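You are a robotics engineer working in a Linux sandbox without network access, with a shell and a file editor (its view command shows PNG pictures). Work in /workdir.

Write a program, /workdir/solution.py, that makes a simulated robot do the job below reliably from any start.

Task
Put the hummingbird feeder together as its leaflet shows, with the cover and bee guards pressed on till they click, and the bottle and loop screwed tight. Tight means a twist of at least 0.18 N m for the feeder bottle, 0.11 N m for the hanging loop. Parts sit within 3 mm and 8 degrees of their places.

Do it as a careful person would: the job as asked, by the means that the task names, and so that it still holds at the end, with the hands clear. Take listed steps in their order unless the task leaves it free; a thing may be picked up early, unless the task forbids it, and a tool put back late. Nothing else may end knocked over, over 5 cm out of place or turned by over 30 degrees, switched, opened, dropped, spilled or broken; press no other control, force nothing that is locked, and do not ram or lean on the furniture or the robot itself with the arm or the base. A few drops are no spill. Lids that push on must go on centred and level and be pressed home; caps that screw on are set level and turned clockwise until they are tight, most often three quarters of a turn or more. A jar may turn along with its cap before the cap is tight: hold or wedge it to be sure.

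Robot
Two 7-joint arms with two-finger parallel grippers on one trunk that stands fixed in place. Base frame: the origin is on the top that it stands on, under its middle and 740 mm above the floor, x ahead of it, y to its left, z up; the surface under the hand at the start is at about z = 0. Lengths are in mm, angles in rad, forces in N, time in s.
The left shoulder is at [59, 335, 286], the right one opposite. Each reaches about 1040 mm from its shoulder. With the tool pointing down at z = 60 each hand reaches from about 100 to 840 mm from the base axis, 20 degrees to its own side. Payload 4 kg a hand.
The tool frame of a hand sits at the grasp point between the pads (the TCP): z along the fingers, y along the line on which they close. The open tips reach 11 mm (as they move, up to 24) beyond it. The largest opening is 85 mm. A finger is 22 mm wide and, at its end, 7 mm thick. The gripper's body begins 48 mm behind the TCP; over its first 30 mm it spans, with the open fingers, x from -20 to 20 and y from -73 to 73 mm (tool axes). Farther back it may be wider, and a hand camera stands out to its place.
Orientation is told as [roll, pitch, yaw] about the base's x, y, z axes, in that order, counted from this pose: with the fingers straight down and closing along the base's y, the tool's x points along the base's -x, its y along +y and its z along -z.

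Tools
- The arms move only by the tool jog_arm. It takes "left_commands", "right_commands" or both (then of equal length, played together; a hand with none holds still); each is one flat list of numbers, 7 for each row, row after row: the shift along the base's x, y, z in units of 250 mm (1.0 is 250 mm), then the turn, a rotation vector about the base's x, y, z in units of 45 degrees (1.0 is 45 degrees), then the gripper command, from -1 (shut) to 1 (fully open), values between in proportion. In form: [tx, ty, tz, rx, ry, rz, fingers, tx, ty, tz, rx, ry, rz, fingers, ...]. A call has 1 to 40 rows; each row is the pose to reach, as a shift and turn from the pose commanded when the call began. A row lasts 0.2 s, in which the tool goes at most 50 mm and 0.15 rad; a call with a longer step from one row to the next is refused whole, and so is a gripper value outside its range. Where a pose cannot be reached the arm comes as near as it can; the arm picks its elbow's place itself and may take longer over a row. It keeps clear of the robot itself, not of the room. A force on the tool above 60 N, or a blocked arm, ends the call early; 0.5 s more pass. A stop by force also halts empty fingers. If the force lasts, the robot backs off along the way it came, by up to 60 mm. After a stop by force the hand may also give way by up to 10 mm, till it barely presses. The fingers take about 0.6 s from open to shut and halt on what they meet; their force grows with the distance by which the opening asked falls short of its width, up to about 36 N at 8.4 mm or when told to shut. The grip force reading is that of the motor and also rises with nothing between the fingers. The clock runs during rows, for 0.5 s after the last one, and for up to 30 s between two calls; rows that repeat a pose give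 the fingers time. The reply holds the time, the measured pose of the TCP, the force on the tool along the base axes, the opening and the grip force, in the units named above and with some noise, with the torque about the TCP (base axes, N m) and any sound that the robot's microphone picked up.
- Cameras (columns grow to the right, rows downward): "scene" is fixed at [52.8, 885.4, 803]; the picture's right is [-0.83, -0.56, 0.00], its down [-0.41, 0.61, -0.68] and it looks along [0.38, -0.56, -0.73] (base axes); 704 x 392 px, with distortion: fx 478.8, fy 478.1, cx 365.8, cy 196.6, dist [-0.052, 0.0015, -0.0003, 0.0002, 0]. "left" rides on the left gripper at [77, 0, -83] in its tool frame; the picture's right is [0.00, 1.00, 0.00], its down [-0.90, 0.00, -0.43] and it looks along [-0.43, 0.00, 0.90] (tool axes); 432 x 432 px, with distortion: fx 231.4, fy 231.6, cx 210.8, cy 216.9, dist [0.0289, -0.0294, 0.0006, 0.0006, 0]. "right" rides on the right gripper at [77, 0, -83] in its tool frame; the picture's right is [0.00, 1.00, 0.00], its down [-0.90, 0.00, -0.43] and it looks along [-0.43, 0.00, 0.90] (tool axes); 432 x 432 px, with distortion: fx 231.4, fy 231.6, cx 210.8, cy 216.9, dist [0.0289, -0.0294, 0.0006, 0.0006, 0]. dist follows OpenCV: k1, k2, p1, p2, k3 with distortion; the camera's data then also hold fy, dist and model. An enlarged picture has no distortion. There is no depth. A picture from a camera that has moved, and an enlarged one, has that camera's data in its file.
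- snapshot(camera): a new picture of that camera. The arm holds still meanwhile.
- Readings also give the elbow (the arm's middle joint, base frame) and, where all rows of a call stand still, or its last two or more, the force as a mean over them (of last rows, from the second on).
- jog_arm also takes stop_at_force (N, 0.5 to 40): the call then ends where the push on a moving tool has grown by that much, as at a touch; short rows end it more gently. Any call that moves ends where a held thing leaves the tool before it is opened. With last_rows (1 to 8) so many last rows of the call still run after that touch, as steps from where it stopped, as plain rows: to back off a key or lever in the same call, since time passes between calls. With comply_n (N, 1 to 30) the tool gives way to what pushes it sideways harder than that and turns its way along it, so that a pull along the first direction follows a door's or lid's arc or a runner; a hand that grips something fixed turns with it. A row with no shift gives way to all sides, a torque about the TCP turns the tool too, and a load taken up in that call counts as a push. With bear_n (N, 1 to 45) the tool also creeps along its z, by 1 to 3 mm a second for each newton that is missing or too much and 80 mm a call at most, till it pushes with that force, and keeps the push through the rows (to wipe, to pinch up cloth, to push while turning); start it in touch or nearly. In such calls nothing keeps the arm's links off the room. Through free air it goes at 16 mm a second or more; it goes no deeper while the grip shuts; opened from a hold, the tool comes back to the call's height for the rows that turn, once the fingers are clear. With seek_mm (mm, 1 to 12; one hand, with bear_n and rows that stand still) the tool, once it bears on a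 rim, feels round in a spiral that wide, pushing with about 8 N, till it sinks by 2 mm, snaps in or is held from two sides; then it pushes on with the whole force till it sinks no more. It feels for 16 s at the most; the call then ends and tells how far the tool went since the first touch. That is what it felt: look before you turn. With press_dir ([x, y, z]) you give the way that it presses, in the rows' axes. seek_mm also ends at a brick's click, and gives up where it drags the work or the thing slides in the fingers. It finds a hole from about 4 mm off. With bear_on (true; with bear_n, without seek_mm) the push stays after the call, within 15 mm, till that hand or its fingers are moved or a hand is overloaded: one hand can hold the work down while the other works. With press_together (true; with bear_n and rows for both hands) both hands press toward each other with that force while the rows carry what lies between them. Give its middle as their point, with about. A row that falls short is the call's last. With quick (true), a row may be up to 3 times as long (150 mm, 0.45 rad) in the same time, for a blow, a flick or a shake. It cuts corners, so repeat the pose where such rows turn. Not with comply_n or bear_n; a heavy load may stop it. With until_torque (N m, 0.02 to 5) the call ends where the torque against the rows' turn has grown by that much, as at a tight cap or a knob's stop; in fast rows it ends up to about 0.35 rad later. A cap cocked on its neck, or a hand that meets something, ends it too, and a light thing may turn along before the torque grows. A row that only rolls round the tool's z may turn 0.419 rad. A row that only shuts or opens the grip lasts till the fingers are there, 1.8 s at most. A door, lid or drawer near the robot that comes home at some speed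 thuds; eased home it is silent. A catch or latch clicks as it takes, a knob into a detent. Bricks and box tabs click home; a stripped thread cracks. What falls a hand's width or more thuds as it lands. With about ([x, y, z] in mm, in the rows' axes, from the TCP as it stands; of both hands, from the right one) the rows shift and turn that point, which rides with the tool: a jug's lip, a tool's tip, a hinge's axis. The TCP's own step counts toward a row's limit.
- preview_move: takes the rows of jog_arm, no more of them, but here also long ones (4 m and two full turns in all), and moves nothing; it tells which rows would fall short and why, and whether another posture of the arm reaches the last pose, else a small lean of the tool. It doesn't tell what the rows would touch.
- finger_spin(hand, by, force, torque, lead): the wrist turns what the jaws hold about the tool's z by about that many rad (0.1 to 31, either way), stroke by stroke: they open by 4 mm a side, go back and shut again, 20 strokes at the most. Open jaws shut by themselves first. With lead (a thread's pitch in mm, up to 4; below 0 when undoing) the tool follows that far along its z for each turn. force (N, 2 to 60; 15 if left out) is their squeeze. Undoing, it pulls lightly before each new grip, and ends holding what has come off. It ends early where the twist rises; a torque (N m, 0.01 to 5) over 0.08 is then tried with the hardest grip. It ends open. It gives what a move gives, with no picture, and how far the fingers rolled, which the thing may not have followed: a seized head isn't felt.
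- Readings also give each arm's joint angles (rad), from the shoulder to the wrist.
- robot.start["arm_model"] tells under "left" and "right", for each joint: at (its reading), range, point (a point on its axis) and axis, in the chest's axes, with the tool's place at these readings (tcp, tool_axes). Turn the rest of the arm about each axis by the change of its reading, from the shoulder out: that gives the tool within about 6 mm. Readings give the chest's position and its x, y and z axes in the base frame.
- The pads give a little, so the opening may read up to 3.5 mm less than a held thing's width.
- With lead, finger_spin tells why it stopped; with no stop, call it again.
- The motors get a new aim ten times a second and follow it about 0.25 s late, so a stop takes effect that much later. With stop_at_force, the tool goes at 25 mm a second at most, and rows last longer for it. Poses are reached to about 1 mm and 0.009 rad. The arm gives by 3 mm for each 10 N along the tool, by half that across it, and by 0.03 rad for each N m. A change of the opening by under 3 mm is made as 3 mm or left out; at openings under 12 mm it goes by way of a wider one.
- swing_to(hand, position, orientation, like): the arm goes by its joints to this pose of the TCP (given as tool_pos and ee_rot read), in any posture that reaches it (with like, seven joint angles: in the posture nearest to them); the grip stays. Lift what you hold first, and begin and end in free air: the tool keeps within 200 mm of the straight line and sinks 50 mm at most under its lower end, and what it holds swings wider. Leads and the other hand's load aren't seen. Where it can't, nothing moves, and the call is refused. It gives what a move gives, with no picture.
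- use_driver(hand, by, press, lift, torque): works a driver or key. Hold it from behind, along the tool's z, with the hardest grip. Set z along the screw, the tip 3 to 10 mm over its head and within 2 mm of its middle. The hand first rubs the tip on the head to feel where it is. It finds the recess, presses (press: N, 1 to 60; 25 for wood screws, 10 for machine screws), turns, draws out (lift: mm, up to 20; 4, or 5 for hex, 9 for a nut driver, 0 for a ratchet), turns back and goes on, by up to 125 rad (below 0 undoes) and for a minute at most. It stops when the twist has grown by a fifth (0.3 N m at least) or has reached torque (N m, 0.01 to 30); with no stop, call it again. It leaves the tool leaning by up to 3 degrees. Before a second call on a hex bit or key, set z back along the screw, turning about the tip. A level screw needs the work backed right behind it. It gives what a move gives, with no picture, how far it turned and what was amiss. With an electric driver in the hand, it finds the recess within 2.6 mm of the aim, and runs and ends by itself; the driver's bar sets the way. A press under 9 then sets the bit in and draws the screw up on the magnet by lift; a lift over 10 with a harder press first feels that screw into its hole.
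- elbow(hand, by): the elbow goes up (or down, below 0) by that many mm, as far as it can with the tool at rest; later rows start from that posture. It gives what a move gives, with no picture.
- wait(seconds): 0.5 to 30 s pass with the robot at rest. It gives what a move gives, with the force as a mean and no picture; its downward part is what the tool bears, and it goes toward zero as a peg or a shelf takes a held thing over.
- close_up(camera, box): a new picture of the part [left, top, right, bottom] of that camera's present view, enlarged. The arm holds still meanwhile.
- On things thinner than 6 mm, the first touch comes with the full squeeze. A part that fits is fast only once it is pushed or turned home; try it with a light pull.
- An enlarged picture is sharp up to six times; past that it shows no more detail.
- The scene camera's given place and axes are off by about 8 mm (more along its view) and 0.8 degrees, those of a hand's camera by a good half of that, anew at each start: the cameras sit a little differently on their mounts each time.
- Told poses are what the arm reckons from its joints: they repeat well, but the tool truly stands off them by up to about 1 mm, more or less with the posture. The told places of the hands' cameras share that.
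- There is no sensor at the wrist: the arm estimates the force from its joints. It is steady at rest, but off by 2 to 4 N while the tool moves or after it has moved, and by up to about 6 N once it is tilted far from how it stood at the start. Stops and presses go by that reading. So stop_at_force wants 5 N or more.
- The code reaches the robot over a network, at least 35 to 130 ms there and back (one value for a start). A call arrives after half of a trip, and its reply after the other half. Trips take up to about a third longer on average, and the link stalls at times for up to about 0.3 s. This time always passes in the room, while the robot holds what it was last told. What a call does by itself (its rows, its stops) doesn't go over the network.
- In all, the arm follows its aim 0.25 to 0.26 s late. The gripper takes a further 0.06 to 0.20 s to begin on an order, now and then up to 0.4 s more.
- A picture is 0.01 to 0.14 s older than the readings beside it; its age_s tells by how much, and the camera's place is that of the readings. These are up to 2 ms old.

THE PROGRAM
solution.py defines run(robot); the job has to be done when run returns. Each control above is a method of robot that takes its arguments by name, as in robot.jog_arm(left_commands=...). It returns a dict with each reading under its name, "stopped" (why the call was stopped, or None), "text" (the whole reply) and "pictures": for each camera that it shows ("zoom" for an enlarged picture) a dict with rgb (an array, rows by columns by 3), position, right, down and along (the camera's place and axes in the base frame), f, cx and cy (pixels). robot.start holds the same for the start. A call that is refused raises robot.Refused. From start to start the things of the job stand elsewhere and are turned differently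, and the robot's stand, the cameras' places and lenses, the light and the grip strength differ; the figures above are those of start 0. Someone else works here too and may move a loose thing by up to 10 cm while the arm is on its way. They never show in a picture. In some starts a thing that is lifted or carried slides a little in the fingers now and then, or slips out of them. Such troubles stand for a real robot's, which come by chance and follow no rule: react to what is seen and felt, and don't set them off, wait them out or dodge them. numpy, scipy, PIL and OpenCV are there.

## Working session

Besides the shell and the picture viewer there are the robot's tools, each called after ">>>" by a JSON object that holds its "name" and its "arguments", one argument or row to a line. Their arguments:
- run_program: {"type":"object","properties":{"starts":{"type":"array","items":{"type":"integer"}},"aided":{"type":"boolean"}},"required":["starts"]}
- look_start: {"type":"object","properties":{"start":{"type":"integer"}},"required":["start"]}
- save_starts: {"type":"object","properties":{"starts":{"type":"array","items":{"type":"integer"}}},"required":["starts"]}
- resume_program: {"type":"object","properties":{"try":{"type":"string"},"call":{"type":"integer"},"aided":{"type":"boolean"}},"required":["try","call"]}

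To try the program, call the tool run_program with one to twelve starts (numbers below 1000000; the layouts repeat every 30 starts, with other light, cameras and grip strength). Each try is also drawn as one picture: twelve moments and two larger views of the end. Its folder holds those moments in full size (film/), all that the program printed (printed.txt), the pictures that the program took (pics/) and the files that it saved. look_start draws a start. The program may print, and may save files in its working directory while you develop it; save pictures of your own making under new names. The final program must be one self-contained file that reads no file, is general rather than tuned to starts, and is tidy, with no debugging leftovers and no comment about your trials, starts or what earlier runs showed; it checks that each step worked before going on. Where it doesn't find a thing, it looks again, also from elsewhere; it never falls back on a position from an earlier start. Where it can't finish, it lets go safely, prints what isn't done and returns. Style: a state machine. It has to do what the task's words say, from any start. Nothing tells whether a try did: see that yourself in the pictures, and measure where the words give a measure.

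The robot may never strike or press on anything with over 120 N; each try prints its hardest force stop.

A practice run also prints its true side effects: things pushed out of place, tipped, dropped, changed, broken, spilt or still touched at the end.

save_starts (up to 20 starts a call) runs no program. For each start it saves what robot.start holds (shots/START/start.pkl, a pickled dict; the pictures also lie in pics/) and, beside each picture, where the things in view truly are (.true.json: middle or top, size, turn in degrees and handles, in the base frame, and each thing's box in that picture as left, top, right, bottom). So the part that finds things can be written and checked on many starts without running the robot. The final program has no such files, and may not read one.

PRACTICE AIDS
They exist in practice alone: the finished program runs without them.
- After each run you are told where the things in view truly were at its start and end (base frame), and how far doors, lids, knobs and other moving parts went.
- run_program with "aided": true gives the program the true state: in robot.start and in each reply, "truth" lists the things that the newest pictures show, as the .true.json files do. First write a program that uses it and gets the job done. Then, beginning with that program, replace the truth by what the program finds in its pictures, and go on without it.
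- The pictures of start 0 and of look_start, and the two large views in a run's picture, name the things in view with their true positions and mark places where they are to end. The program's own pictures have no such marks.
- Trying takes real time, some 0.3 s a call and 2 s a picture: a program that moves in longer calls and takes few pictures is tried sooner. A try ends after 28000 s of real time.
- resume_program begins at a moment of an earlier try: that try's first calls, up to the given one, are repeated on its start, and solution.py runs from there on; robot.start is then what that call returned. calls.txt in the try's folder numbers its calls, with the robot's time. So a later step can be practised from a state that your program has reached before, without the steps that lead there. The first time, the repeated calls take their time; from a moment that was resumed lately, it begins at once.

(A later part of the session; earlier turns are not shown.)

```bash
cd /workdir && cat src/c_view.py src/d_parts.py src/e_overview.py
```

```text
# --------------------------------------------------------------------------- pictures

class View:
    """A picture without distortion and the place of its camera."""

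    def __init__(self, picture, mount_error, gap=FULL_OPENING):
        self.gap = gap
        self.rgb = np.ascontiguousarray(picture["rgb"])
        self.f, self.centre = picture["f"], np.array([picture["cx"], picture["cy"]]) - 0.5
        if "dist" in picture:
            lens = [[self.f, 0, self.centre[0]], [0, picture["fy"], self.centre[1]], [0, 0, 1]]
            ideal = [[self.f, 0, self.centre[0]], [0, self.f, self.centre[1]], [0, 0, 1]]
            maps = cv2.initUndistortRectifyMap(np.array(lens), np.array(picture["dist"], float), None,
                                               np.array(ideal), self.rgb.shape[1::-1], cv2.CV_32FC1)
            self.rgb = cv2.remap(self.rgb, *maps, cv2.INTER_CUBIC, borderMode=cv2.BORDER_REPLICATE)
        self.told = told_camera(picture)
        self.tool = self.told @ CAMERA_MOUNT.inverse()
        self.camera = self.told @ mount_error

    def project(self, points):
        local = (np.asarray(points, float) - self.camera.p) @ self.camera.R
        return self.centre + self.f * local[..., :2] / np.maximum(local[..., 2:], 1e-3)

    def on_level(self, pixels, z):
        """The points at height z that these pixels show."""
        flat = (np.asarray(pixels, float) - self.centre) / self.f
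        rays = np.concatenate([flat, np.ones_like(flat[..., :1])], -1) @ self.camera.R.T
        return self.camera.p + rays * (np.asarray(z)[..., None] - self.camera.p[2]) / rays[..., 2:]

    def scale(self, point):
        """Pixels per mm at a point."""
        return self.f / ((point - self.camera.p) @ self.camera.R[:, 2])

    def behind(self, centres, radii):
        """A mask of the pixels that balls in the base frame hide."""
        rows, cols = np.mgrid[1:self.rgb.shape[0]:3, 1:self.rgb.shape[1]:3]
        rays = np.dstack([cols - self.centre[0], rows - self.centre[1], np.full(rows.shape, self.f)])
        rays /= np.linalg.norm(rays, axis=2, keepdims=True)
        local = (centres - self.camera.p) @ self.camera.R
        limit = (local ** 2).sum(1) - radii ** 2
        hidden = (rays @ local[limit > 0].T > np.sqrt(limit[limit > 0])).any(2)
        return cv2.resize(hidden.astype(np.uint8), self.rgb.shape[1::-1], interpolation=cv2.INTER_NEAREST) > 0

    def behind_hand(self, margin):
        balls = hand_balls(self.gap)
        balls = balls[(balls[:, 0] < 50) & (balls[:, 2] > -120)]
        return self.behind(self.tool.apply(balls[:, :3]), balls[:, 3] + margin)

    def level_map(self, z):
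        """The homography from x and y on a level to pixels."""
        lens = np.array([[self.f, 0, self.centre[0]], [0, self.f, self.centre[1]], [0, 0, 1]])
        return lens @ self.camera.R.T @ np.c_[[1, 0, 0], [0, 1, 0], z * UP - self.camera.p]


def ramp(value, low, high):
    return np.clip((value - low) / (high - low), 0, 1)


def sample(image, pixels):
    """Values of an image between its pixels; NaN outside."""
    pixels = np.asarray(pixels, np.float32)
    grid = pixels.reshape(-1, pixels.shape[-2], 2)
    values = cv2.remap(image, grid, None, cv2.INTER_LINEAR, borderMode=cv2.BORDER_CONSTANT,
                       borderValue=(math.nan,) * 4)
    return values.reshape(pixels.shape[:-1] + image.shape[2:])


def table_colour(views):
    """The colour cast of the grey table, as gains that make it neutral."""
    pixels = np.vstack([view.rgb[:240:4, ::4].reshape(-1, 3) for view in views]).astype(float) + 1
    tint = pixels / pixels.mean(1, keepdims=True)
    grey = tint[(np.ptp(tint, axis=1) < 0.36) & (pixels.mean(1) > 50) & (pixels.max(1) < 245)]
    centre = np.median(grey, 0)
    for spread in (0.10, 0.07, 0.05):
        centre = np.median(grey[np.abs(grey - centre).max(1) < spread], 0)
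    return (1 / centre).astype(np.float32)


def tint_maps(rgb, palest=1.0):
    """For each colour of the kit, how much each pixel is of it (0 to 1)."""
    hue, saturation, _ = cv2.split(cv2.cvtColor(rgb, cv2.COLOR_RGB2HSV))

    def tint(middle, width, least):
        least = min(least, palest)
        return ramp(np.abs(wrap(hue - middle, 360)), width + 8, width) * ramp(saturation, least, least + 0.15)

    return {"red": tint(0, 12, 0.2), "yellow": tint(47, 8, 0.4), "green": tint(130, 25, 0.16),
            "blue": tint(218, 16, 0.35), "grey": ramp(saturation, 0.34, 0.22)}


def colour_maps(view, gains, per_mm):
    """The tints, and what is white or black against its surroundings."""
    rgb = cv2.GaussianBlur(view.rgb.astype(np.float32) * gains, (0, 0), 0.6) + 4
    small = cv2.resize(np.clip(rgb.mean(2), 0, 255).astype(np.uint8), None, fx=0.25 / per_mm, fy=0.25 / per_mm,
                       interpolation=cv2.INTER_AREA)
    around = cv2.resize(cv2.medianBlur(small, 17), rgb.shape[1::-1]).astype(np.float32) + 1
    maps = tint_maps(rgb)
    return {**maps, "white": maps["grey"] * ramp(rgb.mean(2) / around, 1.06, 1.3),
            "black": ramp(rgb.max(2) / around, 0.72, 0.5)}


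# --------------------------------------------------------------------------- the parts

PORT_CIRCLE = 41.0


def lathe(*profile, at=(0, 0, 0), count=48):
    """The corners of a turned piece, from pairs of radius and height."""
    return np.vstack([circle(radius, z, count) for radius, z in profile]) + at


def spun(cue, points, count, first=0.0):
    return [(cue, points @ turn_z(first + k * TAU / count).T) for k in range(count)]


def hoop(cue, radius, thickness, count):
    section = circle(thickness, 0, 10)[:, [0, 2, 1]] + [radius, 0, 0]
    return spun(cue, np.vstack([section, section @ turn_z(TAU / count).T]), count)


def bar(inner, outer, low, high):
    return np.array([(x, y, z) for x in (inner, outer) for y in (-1.9, 1.9) for z in (low, high)])


# Each shape is a list of convex pieces with the cue that shows their edges (None: it only hides what is behind).
SHAPES = {
    "basin": [("red", lathe((45, 0), (54.4, 12), (54.9, 23.2), (54.3, 24), count=72))],
    "cover": [("red", lathe((58.5, 0), (58.9, 10.8), count=72)), ("red", lathe((20, 11), (20, 32))),
              ("hole", lathe((16, 33)))]
    + [piece for post in spun("red", lathe((3.7, 17), (3.7, 23), at=(PORT_CIRCLE, 0, 0), count=16), 4)
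       for piece in (post, ("hole", lathe((1.4, 24), at=[*post[1].mean(0)[:2], 0], count=16)))],
    "perch ring": [(cue, points + [0, 0, 2.6]) for cue, points in hoop("green", 71.9, 2.4, 32)]
    + spun("green", bar(22, 64, 16, 20), 4, PI / 4) + spun(None, bar(62, 74, 4, 19), 4, PI / 4)
    + [("green", lathe((24.2, 14), (24.2, 24)))],
    "flower": spun(None, lathe((8.3, 0), (8.3, 9), at=(6.8, 0, 0)), 5)
    + spun("white", lathe((8.3, 10), at=(6.8, 0, 0)), 5) + [("hole", lathe((4.55, 7)))],
    "bee guard": [("yellow", lathe((7.4, 0), (7.4, 11), (5.4, 14))), ("hole", lathe((2, 14)))],
    "bottle": [("red", lathe((24.2, 0), (24.2, 16.8))), (None, lathe((22, 17), (28.5, 30), (28.5, 96), (22, 106))),
               ("rich", lathe((22.8, 106.5), (22.8, 110), (21.5, 111))), ("pale", lathe((4, 111.5), (4, 133.5))),
               ("pale", lathe((4, 133.5), (4, 144.2), (3.1, 145)))],
    "ant moat": [("blue", lathe((23.8, 0), (26.9, 21.3), (26, 22.2))), ("hole", lathe((4.5, 22)))],
    "hanging loop": [("black", lathe((9.9, 0), (9.9, 16.4)))]
    + [(cue, points[:, [2, 0, 1]] + [0, 0, 27.9]) for cue, points in hoop("black", 11, 2.9, 16)],
}


@dataclass(frozen=True)
class Kind:
    """A sort of part. Its own frame has z along its axis and the origin in the middle of its foot."""
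    name: str
    count: int
    bulk: tuple            # discs (radius, from z, to z) that cover it
    seat: float            # the height of its foot in the finished feeder
    width: float           # where the fingers take it, with their tips at tips_z
    tips_z: float
    opening: float
    period: float = 0.0    # the turn after which it looks the same; 0 for a round part
    lying_z: float = 0.0   # the height of its axis when it lies on its side

    @property
    def radius(self):
        return max(radius for radius, _, _ in self.bulk)

    @property
    def height(self):
        return self.bulk[-1][2]

    @property
    def shape(self):
        return SHAPES[self.name]


BASIN = Kind("basin", 1, ((55, 0, 24),), 0, 4.5, 13, 24)
COVER = Kind("cover", 1, ((59, 0, 11), (45, 11, 24), (20, 24, 33)), 17, 39, 17, 54, PI / 2)
PERCH = Kind("perch ring", 1, ((74.5, 0, 24),), 14, 48.5, 18, 62, PI / 2)
FLOWER = Kind("flower", 4, ((15, 0, 10),), 28, 30, 4, 44, TAU / 5)
GUARD = Kind("bee guard", 4, ((7.5, 0, 14),), 35, 15, 6, 31, lying_z=7.5)
BOTTLE = Kind("bottle", 1, ((28, 0, 111), (4, 111, 145)), 38, 56, 90, 76, lying_z=28)
MOAT = Kind("ant moat", 1, ((27, 0, 22),), 149, 53.5, 7, 70)
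LOOP = Kind("hanging loop", 1, ((10, 0, 17), (14, 17, 42)), 171, 20, 6.5, 38, PI, lying_z=10)
KINDS = (BASIN, COVER, PERCH, FLOWER, GUARD, BOTTLE, MOAT, LOOP)


@dataclass(frozen=True)
class Fitting:
    """How a kind of part goes on. The heights are those of its foot over the table."""
    rim: float       # it rests this high if it misses
    caught: float    # below this it has gone in
    goal: float      # the hand takes it this far
    hop: float       # the step of the search for its place
    aside: float     # how far the hand stands aside to see past it
    pitch: float = 0.0
    torque: float = 0.0    # the twist to tighten it with, in N m, well above the least that is asked


FITTINGS = {
    COVER: Fitting(24, 21, 17, 1.5, 85),
    PERCH: Fitting(36, 30, 20, 1.5, 0),
    FLOWER: Fitting(41, 36, 32.5, 0.9, 28),
    GUARD: Fitting(41, 38.5, 35, 0.9, 28),
    BOTTLE: Fitting(50, 48.2, 44, 1.2, 60, pitch=4, torque=0.33),
    MOAT: Fitting(183, 152, 148, 0.9, 45),
    LOOP: Fitting(183, 179.5, 175, 0.8, 30, pitch=2, torque=0.24),
}


def lying(kind, middle, bearing):
    """The frame of a part on its side, its top toward the bearing."""
    axis = heading(bearing)
    foot = np.array([middle[0], middle[1], kind.lying_z]) - axis * kind.height / 2
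    return Frame(foot, np.c_[-UP, heading(bearing + PI / 2), axis])


@dataclass(eq=False)
class Part:
    kind: Kind
    frame: Frame

    @property
    def middle(self):
        return self.frame.apply([0, 0, self.kind.height / 2])

    @property
    def stands(self):
        return self.frame.R[2, 2] > 0.7

    @property
    def bearing(self):
        """Where the top of a lying part points."""
        return math.atan2(self.frame.R[1, 2], self.frame.R[0, 2])

    def balls(self):
        """Balls (x, y, z, radius) in its own frame that cover it."""
        balls = []
        for radius, low, high in self.kind.bulk:
            size = min(radius, (high - low) / 2)
            for z in np.linspace(low + size, high - size, math.ceil((high - low) / size) - 1):
                ring = circle(radius - size, z, 1 if radius == size else math.ceil(4 * (radius - size) / size) + 4)
                balls += [(*c, size) for c in ring]
        return np.array(balls)

    def columns(self):
        """Upright columns (x, y, radius, top) that cover it where it is."""
        if self.stands:
            return np.array([(*self.frame.p[:2], r, self.frame.p[2] + top) for r, _, top in self.kind.bulk])
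        balls = self.balls()
        centres = self.frame.apply(balls[:, :3])
        return np.c_[centres[:, :2], balls[:, 3], centres[:, 2] + balls[:, 3]]


def clearance(poses, balls, columns):
    """For each pose, the least distance between balls that ride on the tool and upright columns."""
    places = np.array([pose.apply(balls[:, :3]) for pose in poses])
    least = np.full(len(poses), 60.0)
    for k, centres in enumerate(places):
        low, high = centres[:, :2].min(0) - 105, centres[:, :2].max(0) + 105
        near = columns[np.all((columns[:, :2] + columns[:, 2:3] > low)
                              & (columns[:, :2] - columns[:, 2:3] < high), 1)]
        if len(near):
            aside = np.hypot(centres[:, :1] - near[:, 0], centres[:, 1:2] - near[:, 1]) - near[:, 2]
            above = centres[:, 2:] - near[:, 3]
            apart = np.hypot(np.maximum(aside, 0), np.maximum(above, 0)) - balls[:, 3:]
            least[k] = min(least[k], apart.min())
    return least


# --------------------------------------------------------------------------- finding things from above

CELL = 2.0


def stencil(kind):
    """Level, colour and zones (weight, test of x and y) by which a kind shows from above."""
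    def ring(low, high, x0=0.0):
        return lambda x, y: (np.hypot(x - x0, y) >= low) & (np.hypot(x - x0, y) <= high)

    def box(low, high, half):
        return lambda x, y: (x >= low) & (x <= high) & (np.abs(y) <= half)

    return {
        BASIN: (22, "red", [(1, ring(40, 52)), (-1, ring(63, 69))]),
        COVER: (11, "red", [(1, ring(44, 56)), (-1, ring(66, 72))]),
        PERCH: (4, "green", [(1.5, ring(70, 74)), (-0.75, ring(58, 64)), (-0.75, ring(80, 86))]),
        FLOWER: (8, "white", [(1, ring(6.5, 12)), (-0.2, ring(0, 2.5)), (-1, ring(19, 25))]),
        GUARD: (8, "yellow", [(1, ring(0, 5.5)), (-2, ring(14, 20))]),
        MOAT: (16, "blue", [(1, ring(0, 23)), (-1, ring(36, 42))]),
        BOTTLE: (28, "red", [(0.5, box(-69, -56, 21)), (0.5, box(41, 44, 17)), (-1, box(-36, 22, 22)),
                             (-0.2, box(56, 66, 20))]),
        LOOP: (10, "black", [(0.6, box(-20, -6, 8)), (0.6, ring(9, 13, 7.5)), (-1, ring(27, 32))]),
    }[kind]


class Overview:
    """Wide pictures laid onto the table top, where stencils find the parts."""

    def __init__(self, views, gains, low, high, room):
        self.low, self.size = np.array(low, float), np.ceil(np.subtract(high, low) / CELL).astype(int)
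        self.views = []
        for view in views:
            maps = colour_maps(view, gains, view.f / view.camera.p[2])
            maps["value"] = view.rgb.max(2).astype(np.float32)
            hidden = view.behind_hand(3)
            for x, y, radius, top in room:
                ends = np.array([[x, y, 0], [x, y, top]])
                if (ends[1] - view.camera.p) @ view.camera.R[:, 2] > 20:
                    a, b = np.clip(view.project(ends), -3000, 3000).astype(int)
                    cv2.line(hidden.view(np.uint8), a, b, 1, max(1, round(2 * radius * view.f / norm(ends[1] - view.camera.p))))
            self.views.append((view, maps, (~hidden).astype(np.float32)))

    def layer(self, colour, z):
        """The mean of a colour map over the views, and which cells any of them shows."""
        total = weight = 0
        to_mm = np.array([[CELL, 0, self.low[0]], [0, CELL, self.low[1]], [0, 0, 1]])
        x, y = np.meshgrid(*(self.low[k] + CELL * np.arange(self.size[k], dtype=np.float32) for k in (0, 1)))
        for view, maps, shown in self.views:
            value, seen = (cv2.warpPerspective(image, view.level_map(z) @ to_mm, self.size,
                                               flags=cv2.INTER_LINEAR | cv2.WARP_INVERSE_MAP)
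                           for image in (maps[colour], shown))
            slant = np.hypot(x - view.camera.p[0], y - view.camera.p[1]) / (view.camera.p[2] - z)
            seen = seen * (slant < 1.25) / (0.3 + slant ** 2) ** 2
            total, weight = total + value * seen, weight + seen
        return (total / (weight + 1e-6)).astype(np.float32), (weight > 0.05).astype(np.float32)

    def mean_round(self, layer, point, low, high):
        values, seen = layer
        spots = np.vstack([circle(r, 0, 16)[:, :2] for r in np.linspace(low, high, 3)]) + point[:2]
        cells = (spots - self.low) / CELL
        shown = np.nan_to_num(sample(seen, cells))
        return np.nansum(sample(values, cells) * shown) / (shown.sum() + 1e-6)

    def table_margins(self, parts):
        """For each cell, how far the bare table reaches round it once the parts are away."""
        (grey, seen), (value, _) = self.layer("grey", 0), self.layer("value", 0)
        bare = (grey > 0.6) & (seen > 0)
        bare = (bare & (np.abs(np.log((value + 1) / np.median(value[bare]))) < 0.55)).astype(np.uint8)
        for x, y, radius, top in np.vstack([part.columns() for part in parts]):
            cell = np.round((np.array([x, y]) - self.low) / CELL).astype(int)
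            cv2.circle(bare, cell, round((radius + 8 + 0.5 * top) / CELL), 1, -1)
        bare = cv2.morphologyEx(bare, cv2.MORPH_CLOSE, np.ones((3, 3), np.uint8))
        return cv2.distanceTransform(bare, cv2.DIST_L2, 5) * CELL

    def find(self, kind, least=0.45):
        """Likely parts of a kind as (score, part), the best first."""
        z, colour, zones = stencil(kind)
        values, seen = self.layer(colour, z)
        x, y = np.meshgrid(*[np.arange(-44, 45) * CELL] * 2)
        bearings = np.arange(30) * TAU / 30 if kind in (BOTTLE, LOOP) else [0.0]
        scores = np.zeros((len(bearings), *values.shape), np.float32)
        for score, bearing in zip(scores, bearings):
            c, s = math.cos(bearing), math.sin(bearing)
            for weight, zone in zones:
                kernel = zone(c * x + s * y, c * y - s * x).astype(np.float32)
                edge = min(np.nonzero(kernel + kernel.T + kernel[::-1] + kernel.T[::-1])[0])
                kernel = kernel[edge:89 - edge, edge:89 - edge] / kernel.sum()
                share = cv2.filter2D(seen, -1, kernel, borderType=cv2.BORDER_CONSTANT)
                score += weight * cv2.filter2D(values * seen, -1, kernel, borderType=cv2.BORDER_CONSTANT) \
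                    / np.maximum(share, 0.6)
        best, found = scores.max(0), []
        grey, value = self.layer("grey", 0), self.layer("value", 24)
        while best.max() > least and len(found) < 12:
            row, col = np.unravel_index(best.argmax(), best.shape)
            middle, score = self.low + CELL * np.array([col, row]), float(best[row, col])
            cv2.circle(best, (int(col), int(row)), round((kind.radius + 8) / CELL), 0, -1)
            if kind in (BOTTLE, LOOP):
                frame = lying(kind, middle, bearings[scores[:, row, col].argmax()])
            else:
                frame = upright([*middle, 0])
            reach = max(kind.radius, kind.height / 2)
            score *= ramp(self.mean_round(grey, middle, reach + 10, reach + 22), 0.2, 0.6)
            if kind in (BASIN, COVER):
                hole = ramp(self.mean_round(value, middle, 0, 9) / (self.mean_round(value, middle, 22, 40) + 1), 0.9, 0.7)
                score *= hole if kind is COVER else 1 - hole
            found.append((float(score), Part(kind, frame)))
        return sorted((hit for hit in found if hit[0] > least), key=lambda hit: -hit[0])


def stereo_points(view, others):
    """Points on edges that the view and its neighbours agree about, by a sweep of levels."""
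    def grey(v):
        return cv2.GaussianBlur(v.rgb.astype(np.float32) @ np.float32([0.2, 0.4, 0.4]), (0, 0), 0.7)

    def mean(image):
        return cv2.blur(image, (7, 7))

    own, size = grey(view), view.rgb.shape[1::-1]
    own_mean = mean(own)
    spread = np.sqrt(np.maximum(mean(own * own) - own_mean ** 2, 0))
    hand = view.behind_hand(6)
    images = [grey(other) for other in others]
    for image in images:
        image[hand] = 0
    levels = view.camera.p[2] - 1 / np.linspace(1 / 1300, 1 / 140, 170)
    match = np.empty((len(levels), *own.shape), np.float32)
    for k, z in enumerate(levels):
        both = []
        for other, image in zip(others, images):
            seen = cv2.warpPerspective(image, other.level_map(z) @ np.linalg.inv(view.level_map(z)), size,
                                       flags=cv2.INTER_LINEAR | cv2.WARP_INVERSE_MAP)
            seen_mean = mean(seen)
            both.append(2 * (mean(own * seen) - own_mean * seen_mean)
                        / (spread ** 2 + mean(seen * seen) - seen_mean ** 2 + 2))
        match[k] = np.min(both, 0)
    edge = np.abs(own - own_mean) > 2.5
    rows, cols = np.nonzero((match.max(0) > 0.72) & (spread > 4) & edge & ~hand)
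    curves = match[:, rows, cols]
    peak = curves.argmax(0)
    rival = np.where(np.abs(np.arange(len(levels))[:, None] - peak) > 4, curves, 0).max(0)
    sure = rival < curves.max(0) - 0.15
    return view.on_level(np.c_[cols, rows][sure], levels[peak[sure]])


def room_columns(clouds, parts):
    """Upright columns (x, y, radius, top) for whatever stands on the table and is no part."""
    cell, low, shape = 8.0, np.array([-150.0, -650.0, 0.0]), (130, 190, 44)
    own = np.vstack([np.empty((0, 4))] + [part.columns() for part in parts])
    votes, hits = np.zeros(shape, np.int8), np.zeros(shape, bool)
    for points in clouds:
        apart = np.hypot(points[:, :1] - own[:, 0], points[:, 1:2] - own[:, 1]) - own[:, 2]
        points = points[~((apart < 13) & (points[:, 2:] < own[:, 3] + 25)).any(1) & (points[:, 2] > 7)]
        index = np.floor((points - low) / cell).astype(int)
        counts = np.zeros(shape, np.float32)
        np.add.at(counts, tuple(index[np.all((index >= 0) & (index < shape), 1)].T), 1)
        hits |= counts > 0
        votes += ndimage.uniform_filter(counts, 3) * 27 > 2.5
    tops = (hits & (votes >= 2)) * (np.arange(shape[2]) + 1) * cell
    tops = ndimage.grey_closing(tops.max(2), size=(5, 5))
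    i, j = np.nonzero(tops)
    return np.c_[low[0] + (i + 0.5) * cell, low[1] + (j + 0.5) * cell, np.full(len(i), cell / 2), tops[i, j]]
```

```bash
cd /workdir && cat src/f_fit.py src/g_bench.py
```

```text
# --------------------------------------------------------------------------- fitting outlines to a picture

CUES = ("red", "yellow", "green", "blue", "white", "black", "hole", "rich", "pale")


@dataclass
class Outline:
    """Points on the edges that a shape should show, their outward directions and the cue inside each."""
    points: np.ndarray
    normals: np.ndarray
    cues: np.ndarray

    def __len__(self):
        return len(self.cues)


@dataclass
class Fit:
    frame: Frame
    support: float      # the share of the outline that the picture bears out
    length: float       # how much of the outline that is, in mm
    doubt: np.ndarray   # standard errors of the shift and the turn


class Photo:
    """A view made ready for fitting."""

    def __init__(self, view, gains):
        self.view = view
        self.rgb = cv2.GaussianBlur(view.rgb.astype(np.float32) * gains, (0, 0), 0.8) + 4
        maps = tint_maps(self.rgb, 0.16)
        maps["white"] = np.log(self.rgb.min(2)) / 0.25
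        maps["black"] = maps["hole"] = -np.log(self.rgb.max(2)) / 0.45
        maps["pale"] = self.rgb.min(2) / self.rgb.max(2) / 0.2
        maps["rich"] = -maps["pale"]
        self.cues = np.array([maps[name] for name in CUES], np.float32)
        self.hand = self.mask([view.tool.apply(points) for points in hand_pieces(view.gap)])

    def hull(self, points):
        pixels = np.clip(self.view.project(points), -4000, 4000)
        return pixels, cv2.convexHull(pixels.astype(np.float32), returnPoints=False, clockwise=False)[:, 0]

    def mask(self, clouds, margin=0.0):
        """The pixels that convex pieces hide, with a margin in mm round them."""
        mask = np.zeros(self.rgb.shape[:2], np.uint8)
        for pixels, order in map(self.hull, clouds):
            cv2.fillConvexPoly(mask, np.round(pixels[order]).astype(np.int32), 1)
        return cv2.distanceTransform(1 - mask, cv2.DIST_L2, 3) <= margin * self.view.scale(self.view.tool.p)

    def outline(self, shape, frame, hidden, spacing=3.5):
        """The visible edges of a shape, a list of convex pieces (cue, points) that is painted from far to near."""
        eye = frame.inverse().apply(self.view.camera.p)[2]
        depths = []
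        for cue, points in shape:
            depths.append(depths[-1] if cue == "hole" else abs(points[:, 2].mean() - eye))
        shape = [shape[k] for k in np.argsort(np.negative(depths), kind="stable")]
        painted, found = np.full(hidden.shape, -1, np.int16), []
        for number, (cue, points) in enumerate(shape):
            pixels, order = self.hull(frame.apply(points))
            cv2.fillConvexPoly(painted, np.round(pixels[order] * 8).astype(np.int32), number, shift=3)
            if cue in CUES:
                order = np.r_[order, order[0]]
                sides = np.diff(pixels[order], axis=0)
                run = np.r_[0, np.cumsum(np.linalg.norm(sides, axis=1) + 1e-6)]
                at = np.interp(np.arange(spacing / 2, run[-1], spacing), run, np.arange(len(run)))
                k = np.minimum(at.astype(int), len(sides) - 1)
                share = (at - k)[:, None]
                found.append(np.c_[points[order[k]] * (1 - share) + points[order[k + 1]] * share,
                                   sides[k, ::-1] * [1, -1] / np.diff(run)[k, None], np.full(len(k), number)])
        found = np.vstack(found)
        points, normals, numbers = found[:, :3], found[:, 3:5], found[:, 5].astype(int)
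        pixels = self.view.project(frame.apply(points))
        keep = np.all((pixels > 5) & (pixels < np.subtract(hidden.shape[::-1], 6)), 1)
        points, normals, numbers, pixels = points[keep], normals[keep], numbers[keep], pixels[keep]
        inside, outside = (tuple(np.round(pixels + d * normals).astype(int).T[::-1]) for d in (-1.5, 3))
        cues = np.array([CUES.index(cue) if cue in CUES else -1 for cue, _ in shape] + [-2])
        keep = ((painted[inside] <= numbers) & (painted[outside] < numbers) & (cues[painted[outside]] != cues[numbers])
                & ~hidden[inside] & ~hidden[outside])
        return Outline(points[keep], normals[keep], cues[numbers[keep]])

    def cue_at(self, cues, pixels):
        cols, rows = (np.clip(np.round(pixels[..., k]).astype(int), 0, self.cues.shape[2 - k] - 1) for k in (0, 1))
        return self.cues[cues[:, None], rows, cols]

    def edges(self, outline, pixels, reach):
        """How far out from each pixel its edge lies, and whether there is one."""
        steps = np.arange(-reach - 4, reach + 5)
        spots = pixels[:, None] + outline.normals[:, None] * steps[:, None]
        profile = self.cue_at(outline.cues, spots)
        drop = profile[:, 2:-6] + profile[:, 1:-7] - profile[:, 6:-2] - profile[:, 7:-1]
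        best = (np.minimum(drop / 2, 1.5) * (1 - 0.3 * (steps[4:-4] / reach) ** 2)).argmax(1)
        colours = np.nan_to_num(np.sqrt(sample(self.rgb, spots)))
        slope = np.linalg.norm(colours[:, 2:] - colours[:, :-2], axis=2)
        row = np.arange(len(best))
        peak = best + 1 + slope[row[:, None], best[:, None] + np.arange(1, 6)].argmax(1)
        a, b, c = (slope[row, peak + k] for k in (-1, 0, 1))
        fine = np.clip((a - c) / (2 * np.minimum(a - 2 * b + c, -1e-6)), -0.5, 0.5)
        return steps[peak + 1] + fine, drop[row, best] > 0.7

    def search(self, shape, frames, reach, hidden):
        """The frame, and its level shift within reach, whose outline matches best."""
        best = (-math.inf, frames[0])
        for frame in frames:
            outline = self.outline(shape, frame, hidden, 5)
            if len(outline) < 8:
                continue
            points = frame.apply(outline.points)
            middle = points.mean(0)
            scale = self.view.scale(middle)
            step = max(2.0, 0.8 * scale, reach * scale / 14)
            grid = np.arange(-round(reach * scale / step), round(reach * scale / step) + 1) * step / scale
            shifts = np.array([(x, y, 0) for x in grid for y in grid if math.hypot(x, y) <= reach * 1.05])
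            pixels = self.view.project(points[:, None] + shifts)
            band = outline.normals[:, None] * max(2.5, 0.8 * step)
            drop = self.cue_at(outline.cues, pixels - band) - self.cue_at(outline.cues, pixels + band)
            scores = np.clip(drop, -0.5, 1).mean(0)
            best = max(best, (scores.max(), frame.moved(shifts[scores.argmax()])), key=lambda hit: hit[0])
        return best[1]

    def fit(self, shape, frame, slack, hidden, reach=2.5, axes=np.eye(3), pivot=0.0):
        """Moves the frame till the outline lies on the edges.

        Slack holds the likely errors of the frame along and about the axes, at the height pivot of the shape.
        """
        slack, start, change = np.array(slack, float), frame, np.zeros(6)
        centre = start.apply([0, 0, pivot])
        scale = self.view.scale(centre)

        def placed(x):
            turn = rotation(axes @ (x[3:] * slack[3:]))
            return Frame(centre + axes @ (x[:3] * slack[:3]) + turn @ (start.p - centre), turn @ start.R)

        for span in (reach, reach * 0.7, reach * 0.45, 0.7, 0.5):
            outline, span = self.outline(shape, frame, hidden), max(2, round(span * scale))
            if len(outline) < 8:
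                return Fit(start, 0.0, 0.0, slack)
            pixels = self.view.project(frame.apply(outline.points))
            offset, there = self.edges(outline, pixels, span)
            moves = [self.view.project(placed(change + 0.01 * unit).apply(outline.points)) for unit in np.eye(6)]
            slopes = ((np.array(moves) - pixels) * outline.normals).sum(2).T / 0.01
            step, noise = np.zeros(6), max(0.7, 0.15 * scale)
            for width in np.geomspace(span, max(noise, span / 5), 5):
                weights = there / (1 + ((offset - slopes @ step) / width) ** 2) ** 2 / (4 * noise ** 2)
                stiffness = slopes.T @ (weights[:, None] * slopes) + np.eye(6)
                step = np.linalg.solve(stiffness, slopes.T @ (weights * offset) - change)
            change += step
            frame = placed(change)
        leeway = 0.4 + 0.009 * np.linalg.norm(outline.points - outline.points.mean(0), axis=1)
        agree = there & (np.abs(offset - slopes @ step) < np.maximum(1.3, leeway * scale))
        return Fit(frame, agree.mean(), agree.sum() * 3.5 / scale, slack * np.sqrt(np.diag(np.linalg.inv(stiffness))))


def mount_error(photos, shape, frame):
    """How the camera truly sits on the hand, from photos of one upright thing; and the miss that is left."""
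    x = np.r_[np.zeros(6), frame.p[:2]]
    for reach in (12, 3, 0):
        error, sights = Frame(x[:3], rotation(x[3:6])), []
        for photo in photos:
            photo.view.camera, guess = photo.view.told @ error, upright([*x[6:], 0])
            if reach:
                guess = photo.search(shape, [guess], reach, photo.hand)
            fit = photo.fit(shape, guess, (3, 3, 0, 0, 0, 0), photo.hand, 1.5)
            if fit.support > 0.4:
                local = photo.view.camera.inverse().apply(fit.frame.apply([0, 0, 10]))
                sights.append((photo.view.told, local[:2] / local[2]))

        def misses(x):
            error = Frame(x[:3], rotation(x[3:6]))
            seen = [(told @ error).inverse().apply([*x[6:], 10]) for told, _ in sights]
            return np.r_[np.ravel([p[:2] - p[2] * ray for p, (_, ray) in zip(seen, sights)]), x[:3] / 25, x[3:6] * 20]

        result = optimize.least_squares(misses, x, loss="soft_l1", f_scale=0.4, x_scale=[1, 1, 1, .005, .005, .005, 1, 1])
        x = result.x
    if len(sights) < 0.8 * len(photos):
        return None, math.inf
    return Frame(x[:3], rotation(x[3:6])), float(np.sqrt(np.mean(result.fun[:-6] ** 2)))


# --------------------------------------------------------------------------- what stands where

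MAP_LOW, MAP_HIGH = (-60, -450), (800, 800)
ROBOT_COLUMNS = np.array([[60, 335, 48, 340], [60, -335, 48, 340], [0, 0, 70, 500]], float)


class Feeder:
    """The parts that are together so far, each with its place in the feeder's frame."""

    def __init__(self):
        self.frame, self.places = None, []

    def count(self, kind):
        return sum(other is kind for other, _ in self.places)

    def open_places(self, kind):
        """Where a part of this kind is still to go."""
        points = circle(PORT_CIRCLE, kind.seat, 4) if kind.count > 1 else [UP * kind.seat]
        return [upright(point) for point in points
                if not any(other is kind and norm(place.p - point) < 1 for other, place in self.places)]

    def parts(self):
        return [Part(kind, self.frame @ place) for kind, place in self.places]

    def shape(self, *shown):
        """Its pieces. Only those of the kinds named show their edges; the others just hide what is behind them."""
        pieces = []
        for kind, place in self.places:
            if kind in shown:
                pieces += [(cue, place.apply(points)) for cue, points in kind.shape]
            elif kind is FLOWER:
                pieces.append((None, place.apply(lathe((16, 0), (16, 10)))))
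            elif kind is not BASIN:
                pieces += [(None, place.apply(points)) for cue, points in kind.shape if cue != "hole"]
        return pieces


class Bench:
    """The loose parts, the feeder, the other things and the bare table top."""

    def __init__(self):
        self.parts, self.feeder, self.site = [], Feeder(), None
        self.room, self.mistakes = ROBOT_COLUMNS, []
        self.margins = None

    def loose(self, kind):
        return [part for part in self.parts if part.kind is kind]

    def columns(self, without=None, feeder=True):
        parts = [part for part in self.parts if part is not without] + (self.feeder.parts() if feeder else [])
        return np.vstack([self.room] + [part.columns() for part in parts])

    def read(self, views, gains, clouds):
        """Makes the map anew from wide views and the points that they show in depth."""
        together = self.feeder.parts()
        overview = Overview(views, gains, MAP_LOW, MAP_HIGH, ROBOT_COLUMNS[:1])
        tall = room_columns(clouds, together)
        self.parts = []
        for kind in KINDS:
            wanted = kind.count - self.feeder.count(kind)
            others = self.parts + together + [part for part in self.mistakes if part.kind is kind]
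            hits = [part for _, part in overview.find(kind)] if wanted else []
            self.parts += [part for part in hits if plausible(part, others, tall)][:wanted]
        self.room = np.vstack([ROBOT_COLUMNS, room_columns(clouds, self.parts + together)])
        self.margins = overview.table_margins(self.parts + together)

    def spots(self, shoulder, radius, step):
        """Points with that much table round them, where the hand can work from straight above."""
        x, y = np.mgrid[MAP_LOW[0]:MAP_HIGH[0]:step, MAP_LOW[1]:MAP_HIGH[1]:step]
        points = np.c_[x.ravel(), y.ravel(), np.zeros(x.size)]
        cells = ((points[:, :2] - MAP_LOW) / CELL).astype(int)
        reach = np.hypot(*(points - shoulder)[:, :2].T)
        keep = (self.margins[cells[:, 1], cells[:, 0]] > radius) & (reach > 275) & (reach < 580) & (points[:, 0] > 170)
        return points[keep], reach[keep]

    def free_spots(self, shoulder, part, radius):
        """Places (cost, point) to lay a part aside, clear of the other things and of the site."""
        points, reach = self.spots(shoulder, radius, 16)
        room = np.minimum(distances(points, self.columns(part)), np.hypot(*(points - self.site)[:, :2].T) - 90) - radius
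        costs = (((reach - 380) / 200) ** 2 + np.maximum(0, 45 - room) / 15
                 + np.hypot(*(points - part.frame.p)[:, :2].T) / 400)
        order = [k for k in np.argsort(costs) if room[k] > 8]
        return [(costs[k], points[k]) for k in order[:150]]

    def site_cost(self, points, part):
        """What it costs to build at these points on account of a loose part: 1 or more to lay it aside."""
        gap = distances(points, part.columns())
        if part.kind is BASIN:
            return np.zeros(len(points))
        if part.kind in (COVER, PERCH):
            return np.where(gap < 66, math.inf, np.maximum(0, 80 - gap) / 30)
        return np.where(gap < (100 if part.kind in (BOTTLE, LOOP) else 86), {BOTTLE: 5, LOOP: 2}.get(part.kind, 1), 0)

    def choose_site(self, shoulder, other_shoulder):
        """Where to build: easy for both arms, with as few parts to lay aside as may be."""
        points, reach = self.spots(shoulder, 62, 8)
        room = distances(points, self.room)
        across = np.hypot(*(points - other_shoulder)[:, :2].T)
        costs = (((reach - 410) / 130) ** 2 + (np.maximum(0, 590 - across) / 80) ** 2
                 + (np.maximum(0, across - 780) / 80) ** 2 + (np.maximum(0, 140 - room) / 25) ** 2
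                 + sum(self.site_cost(points, part) for part in self.parts))
        costs[(reach < 320) | (room < 100)] = math.inf
        if not np.isfinite(costs).any():
            raise Lost("there is no room to build the feeder")
        self.site = points[costs.argmin()]

    def in_the_way(self):
        return [part for part in self.parts if self.site_cost(self.site[None], part)[0] >= 1]


def distances(points, columns):
    """For each point, how far the nearest column stands from it."""
    return np.array([(np.hypot(*(columns[:, :2] - point[:2]).T) - columns[:, 2]).min(initial=999) for point in points])


def plausible(part, others, tall):
    """Whether a likely part lies on the table in a place that nothing else takes."""
    own = part.columns()
    over = tall[tall[:, 3] > own[:, 3].max() + 30]
    if np.sum(distances(over, own) < 6) > 2 + part.kind.radius / 4:
        return False
    return all((distances(own, other.columns()) - own[:, 2]).min() > -6 for other in others)
```

```bash
cd /workdir && cat src/h_hand.py src/i_eye.py
```

```text
# --------------------------------------------------------------------------- planning moves

YAWS = np.arange(24) * TAU / 24
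LEANS = np.radians([0, 10, -10, 18, -18, 26, -26, 34, -34, 42, -42])
PAD = 11.0             # half the width of a finger
LEVEL_KINDS = (FLOWER, GUARD, MOAT)    # go on only with the fingers straight down
GIVE = 0.3             # how far the arm gives along the tool for each newton
FIRST_TWIST, LAST_TWIST = -0.6, -5.6   # the tool's yaw against its bearing at the ends of a screwing stroke


@dataclass
class Option:
    """One way to do a thing: the hand travels to near, and works at pose."""
    cost: float
    near: Frame
    pose: Frame
    detail: object = None


def alike(a, b, distance, angle):
    return norm(a.p - b.p) < distance and np.trace(a.R.T @ b.R) > 1 + 2 * math.cos(angle)


def headroom(pose, balls):
    """How far the bulky balls stay above the table."""
    return (pose.apply(balls[:, :3])[:, 2] - balls[:, 3] + 8 * (balls[:, 3] < 7)).min()


def grip_pose(point, width, yaw, lean, past):
    """The tool pose with the lower corner of the tips at the height of the point, and that far past it."""
    pose, side = tool_pose([0, 0, 0], yaw, lean), math.copysign(1, lean)
    return pose.moved(point + side * past * heading(yaw) - pose.R @ [-side * PAD, 0, tip_reach(width)])


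def can_stand(hold):
    """Whether a part that sits like this in the tool's frame can be stood on the table."""
    standing = hold.inverse()
    return standing.R[2, 2] < 0.01 and headroom(standing, hand_balls(FULL_OPENING)) > 10


def standing_grasps(part):
    kind, frame = part.kind, part.frame
    first = {COVER: PI / 4, PERCH: 0.0, LOOP: PI / 2}.get(kind)
    yaws = YAWS if first is None else frame.yaw + first + np.arange(0, TAU - 0.1, kind.period)
    for yaw, lean in itertools.product(yaws, LEANS):
        sin, cos = abs(math.sin(lean)), math.cos(lean)
        tips_z = max(2.5, kind.tips_z - 10 * sin) if kind in LEVEL_KINDS else kind.tips_z
        past = min(PAD * cos, (3.2 if kind in (FLOWER, GUARD, PERCH) else 6.5) * cos / (sin + 1e-9))
        cost = 2 * sin + 2 * (lean != 0 and kind not in (BASIN, COVER, PERCH))
        for aside in (-53.5, 53.5) if kind is BASIN else (0,):
            point = frame.p + UP * tips_z + aside * heading(yaw + PI / 2)
            yield cost, grip_pose(point, kind.width, yaw, lean, past), kind.width


def lying_grasps(part):
    """Grasps that lean toward the part's top let it be stood up; the others serve to lay it elsewhere."""
    for side, lean in itertools.product((1, -1), np.radians(np.arange(-40, 60, 7.5) + 2.5)):
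        yaw = part.bearing + (side < 0) * PI
        if part.kind is BOTTLE:
            width, best = 56, 0.55
            pose = tool_pose(part.frame.apply([0, 0, 74]), yaw, side * lean)
        else:
            width, best = 28, 0.8
            sin, cos = abs(math.sin(lean)), math.cos(lean)
            point = part.frame.apply([0, 0, 27.9]) * [1, 1, 0] + 2 * UP
            pose = grip_pose(point, width, yaw, side * lean, 8 * (cos - sin) / (cos + sin))
        yield (2 * abs(lean - best) if can_stand(pose.inverse() @ part.frame) else 4 + abs(lean)), pose, width


def grasps(part):
    """Options to take a part, each with the width that it should then have between the fingers."""
    back = 50 + max(part.kind.radius, 0 if part.stands else part.kind.height / 2 - 10)
    return [Option(cost, pose.back(back), pose, width)
            for cost, pose, width in (standing_grasps if part.stands else lying_grasps)(part)]


class Hand(Arm):
    """An arm that finds its way among the things on the bench, and the part that it holds."""

    def __init__(self, link, side, bench):
        super().__init__(link, side)
        self.bench, self.held, self.hold, self.width = bench, None, ORIGIN, 0.0

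    @property
    def load(self):
        """Where the held part is."""
        return self.pose @ self.hold

    def ranked(self, options, gap, columns):
        """The options that are within reach and clear of the columns as (cost, option), the easiest first."""
        balls, twist = hand_balls(gap), self.polar_now()[3]
        heap = [(option.cost + 0.05 * abs(self.polar(option.pose)[3] - twist), k, False) for k, option in enumerate(options)]
        heapq.heapify(heap)
        while heap:
            cost, k, judged = heapq.heappop(heap)
            option = options[k]
            if judged:
                yield cost, option
                continue
            cost += max(self.strain(option.near), self.strain(option.pose))
            if cost < math.inf and headroom(option.pose, balls) > 8:
                room = clearance([option.pose] + line(option.pose, option.near, 20), balls, columns).min()
                if room > 1.5:
                    heapq.heappush(heap, (cost + (max(0, 14 - room) / 8) ** 2, k, True))

    def route(self, goal, gap, columns):
        """The lowest clear way to a pose: up, round the shoulder and down. None if there is none."""
        balls, margin, floor = hand_balls(gap), 10, 65
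        if self.held:
            own = self.held.balls()
            balls = np.vstack([balls, np.c_[self.hold.apply(own[:, :3]), own[:, 3]]])
            margin, floor = (24 if self.held.kind is BASIN else 10), 36
        start, end = self.polar_now(), self.polar(goal)
        lowest = max(start[2], end[2])
        for z, detour in itertools.product(np.arange(lowest, max(lowest, 430) + 1, 15), (None, 380)):
            corners = [np.r_[polar[:2], z, polar[3:]] for polar in (start, end)]
            if detour:
                corners[1:1] = [np.r_[detour, polar[1:]] for polar in corners]
            level = [self.from_polar(corners[0])] + self.arc(corners, 14)
            if (min(headroom(pose, balls) for pose in level) > floor and clearance(level, balls, columns).min() > margin
                    and max(map(self.strain, level[1::3] + level[-1:])) < math.inf):
                return self.arc([start, *corners, end])
        return None

    def reach(self, options, gap, clear_of=None, avoid=np.empty((0, 4))):
        """Travels to the easiest option and returns it. At the work itself, only clear_of counts."""
        columns, failed = np.vstack([self.bench.columns(self.held), avoid]), []
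        for _, option in self.ranked(options, gap, columns if clear_of is None else clear_of):
            if len(failed) == 12:
                break
            if any(alike(option.pose, pose, 30, 0.1) for pose in failed):
                continue
            path = self.route(option.near, gap, columns)
            if path and self.reaches(path + line(option.near, option.pose)):
                self.asked = 0 if self.held else gap
                why = self.follow(path)
                self.check_hold()
                if why:
                    raise Trouble(f"the {self.side} hand did not get through: {why}")
                self.raise_elbow()
                return option
            failed.append(option.pose)
        raise Trouble(f"the {self.side} hand finds no clear pose within reach")

    def travel(self, pose, gap=FULL_OPENING, **options):
        return self.reach([Option(0, pose, pose)], gap, **options)

    def check_hold(self):
        if self.held and self.gap < max(self.width - 3, self.width / 2):
            part, self.held = self.held, None
            part.frame = upright(self.load.p * [1, 1, 0])
            raise Lost(f"the {part.kind.name} has slipped out of the fingers")

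    def close_at(self, pose, width, name):
        """Feels its way to the pose and shuts the fingers on something of that width."""
        opening = self.asked
        self.go(pose.back(42))
        if self.feel(pose, 8) and norm(self.pose.p - pose.p) > 2.5:
            self.go(pose.back(50))
            raise Trouble(f"the fingers met something on their way to the {name}")
        self.width = self.fingers(0)
        if not max(width - 4, 1.5) < self.width < width + 3.5:
            self.fingers(opening)
            self.go(pose.back(50))
            raise Trouble(f"the fingers did not get a good hold of the {name}")

    def grip(self, part, pose, width):
        """Takes the part; the closing fingers draw it to their middle."""
        self.close_at(pose, width, part.kind.name)
        self.held, self.hold = part, self.pose.inverse() @ part.frame
        self.hold.p[1] = (pose.inverse() @ part.frame).p[1]

    def ease(self):
        """Takes the push off what the tool bears on."""
        self.rise(GIVE * max(0.0, self.read("force")[2]))

    def let_go(self, gap, rise):
        self.ease()
        self.held = None
        self.fingers(gap)
        self.rise(rise)

    def bear(self, push):
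        self.follow([self.aim] * 5, bear_n=push)

    def roll(self, angle, **options):
        """Turns about the upright through the TCP, clockwise below 0, and then stands still."""
        count = math.ceil(abs(angle) / 0.3)
        turns = [angle * k / count for k in range(1, count + 1)] + [angle] * 2
        why = self.follow([Frame(self.aim.p, turn_z(a) @ self.aim.R) for a in turns], **options)
        self.check_hold()
        if why:
            raise Trouble(f"the {self.side} hand could not turn: {why}")

    @property
    def stroke(self):
        """How far the wrist may still turn clockwise."""
        return self.polar_now()[3] - LAST_TWIST

    def regrip(self, angle):
        """Opens, turns back by the angle and takes the held part again."""
        part, height = self.held, self.pose.p[2]
        part.frame, self.held = self.load, None
        self.ease()
        self.fingers(part.kind.opening)
        self.go(tool_pose([*part.frame.p[:2], height], self.aim.yaw))
        self.roll(angle)
        self.width = self.fingers(0)
        if abs(self.width - part.kind.width) > 4:
            raise Trouble(f"the fingers did not get a good hold of the {part.kind.name}")
        self.held, self.hold = part, self.pose.inverse() @ part.frame
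        self.hold.p[1] = 0


# --------------------------------------------------------------------------- looking

FAR_STATIONS = [(520 + 20 * (-1) ** k, math.radians(35 - 11 * k), 370, -0.5, 0) for k in range(10)]
NEAR_STATIONS = [(250 + 20 * (-1) ** k, math.radians(20 * k - 65), 330, -PI, 0) for k in range(8)]


def turned(frame, angle, pivot):
    """The frame turned about the vertical through the height pivot of its own axis."""
    centre = frame.apply([0, 0, pivot])
    return Frame(centre + turn_z(angle) @ (frame.p - centre), turn_z(angle) @ frame.R)


def find_upright(photo, shape, guess, hidden, reach, period=0.0, turn_known=False):
    """Fits an upright shape: its place first and then, unless it is round, its turn."""
    size = max(np.hypot(*points[:, :2].T).max() for _, points in shape)
    coarse = np.arange(0, period, 0.3) if period and size < 20 else [0.0]
    frame = photo.search(shape, [turned(guess, angle, 0) for angle in coarse], reach, hidden)
    if period and size >= 20 and not turn_known:
        frame = photo.fit(shape, frame, (3, 3, 0, 0, 0, 0), hidden).frame
        marks = [(cue if 30 < norm(points[:, :2].mean(0)) < 60 else None, points) for cue, points in shape]
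        frame = photo.search(marks, [turned(frame, angle, 0) for angle in np.arange(-period / 2, period / 2, 0.025)], 0, hidden)
    return photo.fit(shape, frame, (3, 3, 0, 0, 0, 0.1 if period else 0), hidden)


def find_part(photo, part, reach):
    kind = part.kind
    if part.stands:
        return find_upright(photo, kind.shape, part.frame, photo.hand, reach, kind.period)
    pivot = kind.height / 2
    frames = [turned(part.frame, angle, pivot) for angle in np.arange(-10, 11) * 1.4 / pivot]
    shape = [(None if cue == "pale" else cue, points) for cue, points in kind.shape]
    frame = photo.search(shape, frames, reach, photo.hand)
    return photo.fit(shape, frame, (3, 3, 0, 0, 0, 0.1), photo.hand, pivot=pivot)


class Eye:
    """The camera on the working hand."""

    def __init__(self, hand):
        self.hand, self.mount_error, self.gains = hand, ORIGIN, None
        self.lens = hand.link.robot.start["pictures"][hand.side]

    def photo(self, point, radius):
        """An enlarged picture of what lies within the radius of a point."""
        local = (self.hand.pose @ CAMERA_MOUNT @ self.mount_error).inverse().apply(point)
        size, scale = len(self.lens["rgb"]), self.lens["f"] / local[2]
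        half = min(size // 2 - 1, max(36, round(radius * scale)))
        centre = np.clip([self.lens["cx"], self.lens["cy"]] + scale * local[:2], half, size - half)
        picture = self.hand.picture([int(v) for v in (*(centre - half), *(centre + half))])
        photo = Photo(View(picture, self.mount_error, self.hand.gap), self.gains)
        if self.hand.held:
            photo.hand |= photo.mask([self.hand.load.apply(points) for _, points in self.hand.held.kind.shape], 1.5)
        return photo

    def sweep(self, shift):
        """Wide pictures of the whole bench, from two arcs high above it."""
        hand, pictures = self.hand, []
        hand.asked = FULL_OPENING
        for station in FAR_STATIONS + NEAR_STATIONS:
            start, end = hand.polar_now(), np.add(station, [0, shift, 0, 0, 0])
            corners = [start, end]
            if not pictures:
                corners.insert(1, np.array([min(start[0], 540), start[1], 370, start[3], 0.0]))
                corners.insert(1, np.r_[start[:2], min(370, start[2] + 120), start[3:]])
            hand.follow(hand.arc(corners))
            hand.raise_elbow()
            pictures.append(hand.picture())
        self.gains = table_colour([View(picture, self.mount_error) for picture in pictures])
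        return pictures

    def study(self, pictures):
        """Hands the bench the views of a sweep, with the points that neighbours among them show in depth."""
        views = [View(picture, self.mount_error) for picture in pictures]
        clouds = [stereo_points(arc[k], [arc[k - 1], arc[k + 1]])
                  for arc in (views[:len(FAR_STATIONS)], views[len(FAR_STATIONS):]) for k in range(1, len(arc) - 1)]
        self.hand.bench.read(views, self.gains, clouds)

    def calibrate(self, guard):
        """Finds how the camera sits on the hand, from photos of a bee guard from many sides."""
        hand, photos = self.hand, []
        views = [((0, 0), 66), ((50, 30), 100), ((30, -40), 170)]
        for twist in np.linspace(-5.4, -0.8, 5):
            views.reverse()
            for aside, height in views:
                pose = tool_pose(guard.frame.p + UP * (height + 20), hand.polar(guard.frame)[1] + twist)
                pose = pose.moved(-pose.R @ [*aside, 0])
                try:
                    hand.travel(pose)
                except Trouble:
                    continue
                photos.append(self.photo(guard.middle, 28))
        error, miss = mount_error(photos, GUARD.shape, guard.frame) if len(photos) >= 10 else (None, math.inf)
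        if miss < 0.5:
            self.mount_error = error
        return miss < 0.5

    def locate(self, part):
        """Puts right the place of a loose part, from where the hand is."""
        photo = self.photo(part.middle, max(part.kind.radius, part.kind.height / 2) + 18)
        fit = find_part(photo, part, 8)
        if fit.support < 0.75:
            fit = max(fit, find_part(photo, part, 22), key=lambda fit: fit.support)
        if fit.support < 0.52:
            self.hand.bench.mistakes.append(part)
            raise Lost(f"the {part.kind.name} is not where it was")
        part.frame = fit.frame

    def locate_feeder(self, turn_known=True):
        """Puts right the place and turn of the feeder, by the parts that are fast on its base."""
        feeder = self.hand.bench.feeder
        photo = self.photo(feeder.frame.apply([0, 0, 30]), 82)
        shape, period = (feeder.shape(COVER, GUARD), PI / 2) if feeder.count(COVER) else (feeder.shape(BASIN), 0)
        for reach in (6, 22):
            fit = find_upright(photo, shape, feeder.frame, photo.hand, reach, period, turn_known and reach == 6)
            if fit.support > 0.55 and fit.length > 50:
                feeder.frame = fit.frame
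                return photo
        raise Lost("the feeder is not where it was")

    def locate_rod(self):
        """Puts right the place of the feeder by its top, where the moat and the loop go."""
        feeder = self.hand.bench.feeder
        photo = self.photo(feeder.frame.apply([0, 0, 165]), 45)
        frame, reach = feeder.frame, 14
        for kind in (MOAT, BOTTLE) if feeder.count(MOAT) else (BOTTLE,):
            fit = find_upright(photo, feeder.shape(kind), frame, photo.hand, reach)
            if fit.support < 0.45:
                raise Lost("the feeder is not where it was")
            frame, reach = fit.frame, 1.5
        feeder.frame = frame
        return photo

    def sees_in_place(self, photo, kind, place):
        """Whether the photo shows a part at its place on the feeder."""
        frame = self.hand.bench.feeder.frame @ place
        fit = find_upright(photo, kind.shape, frame, photo.hand, 5, kind.period, turn_known=True)
        return fit.support > 0.45 and norm(fit.frame.p - frame.p) < 2.5
```

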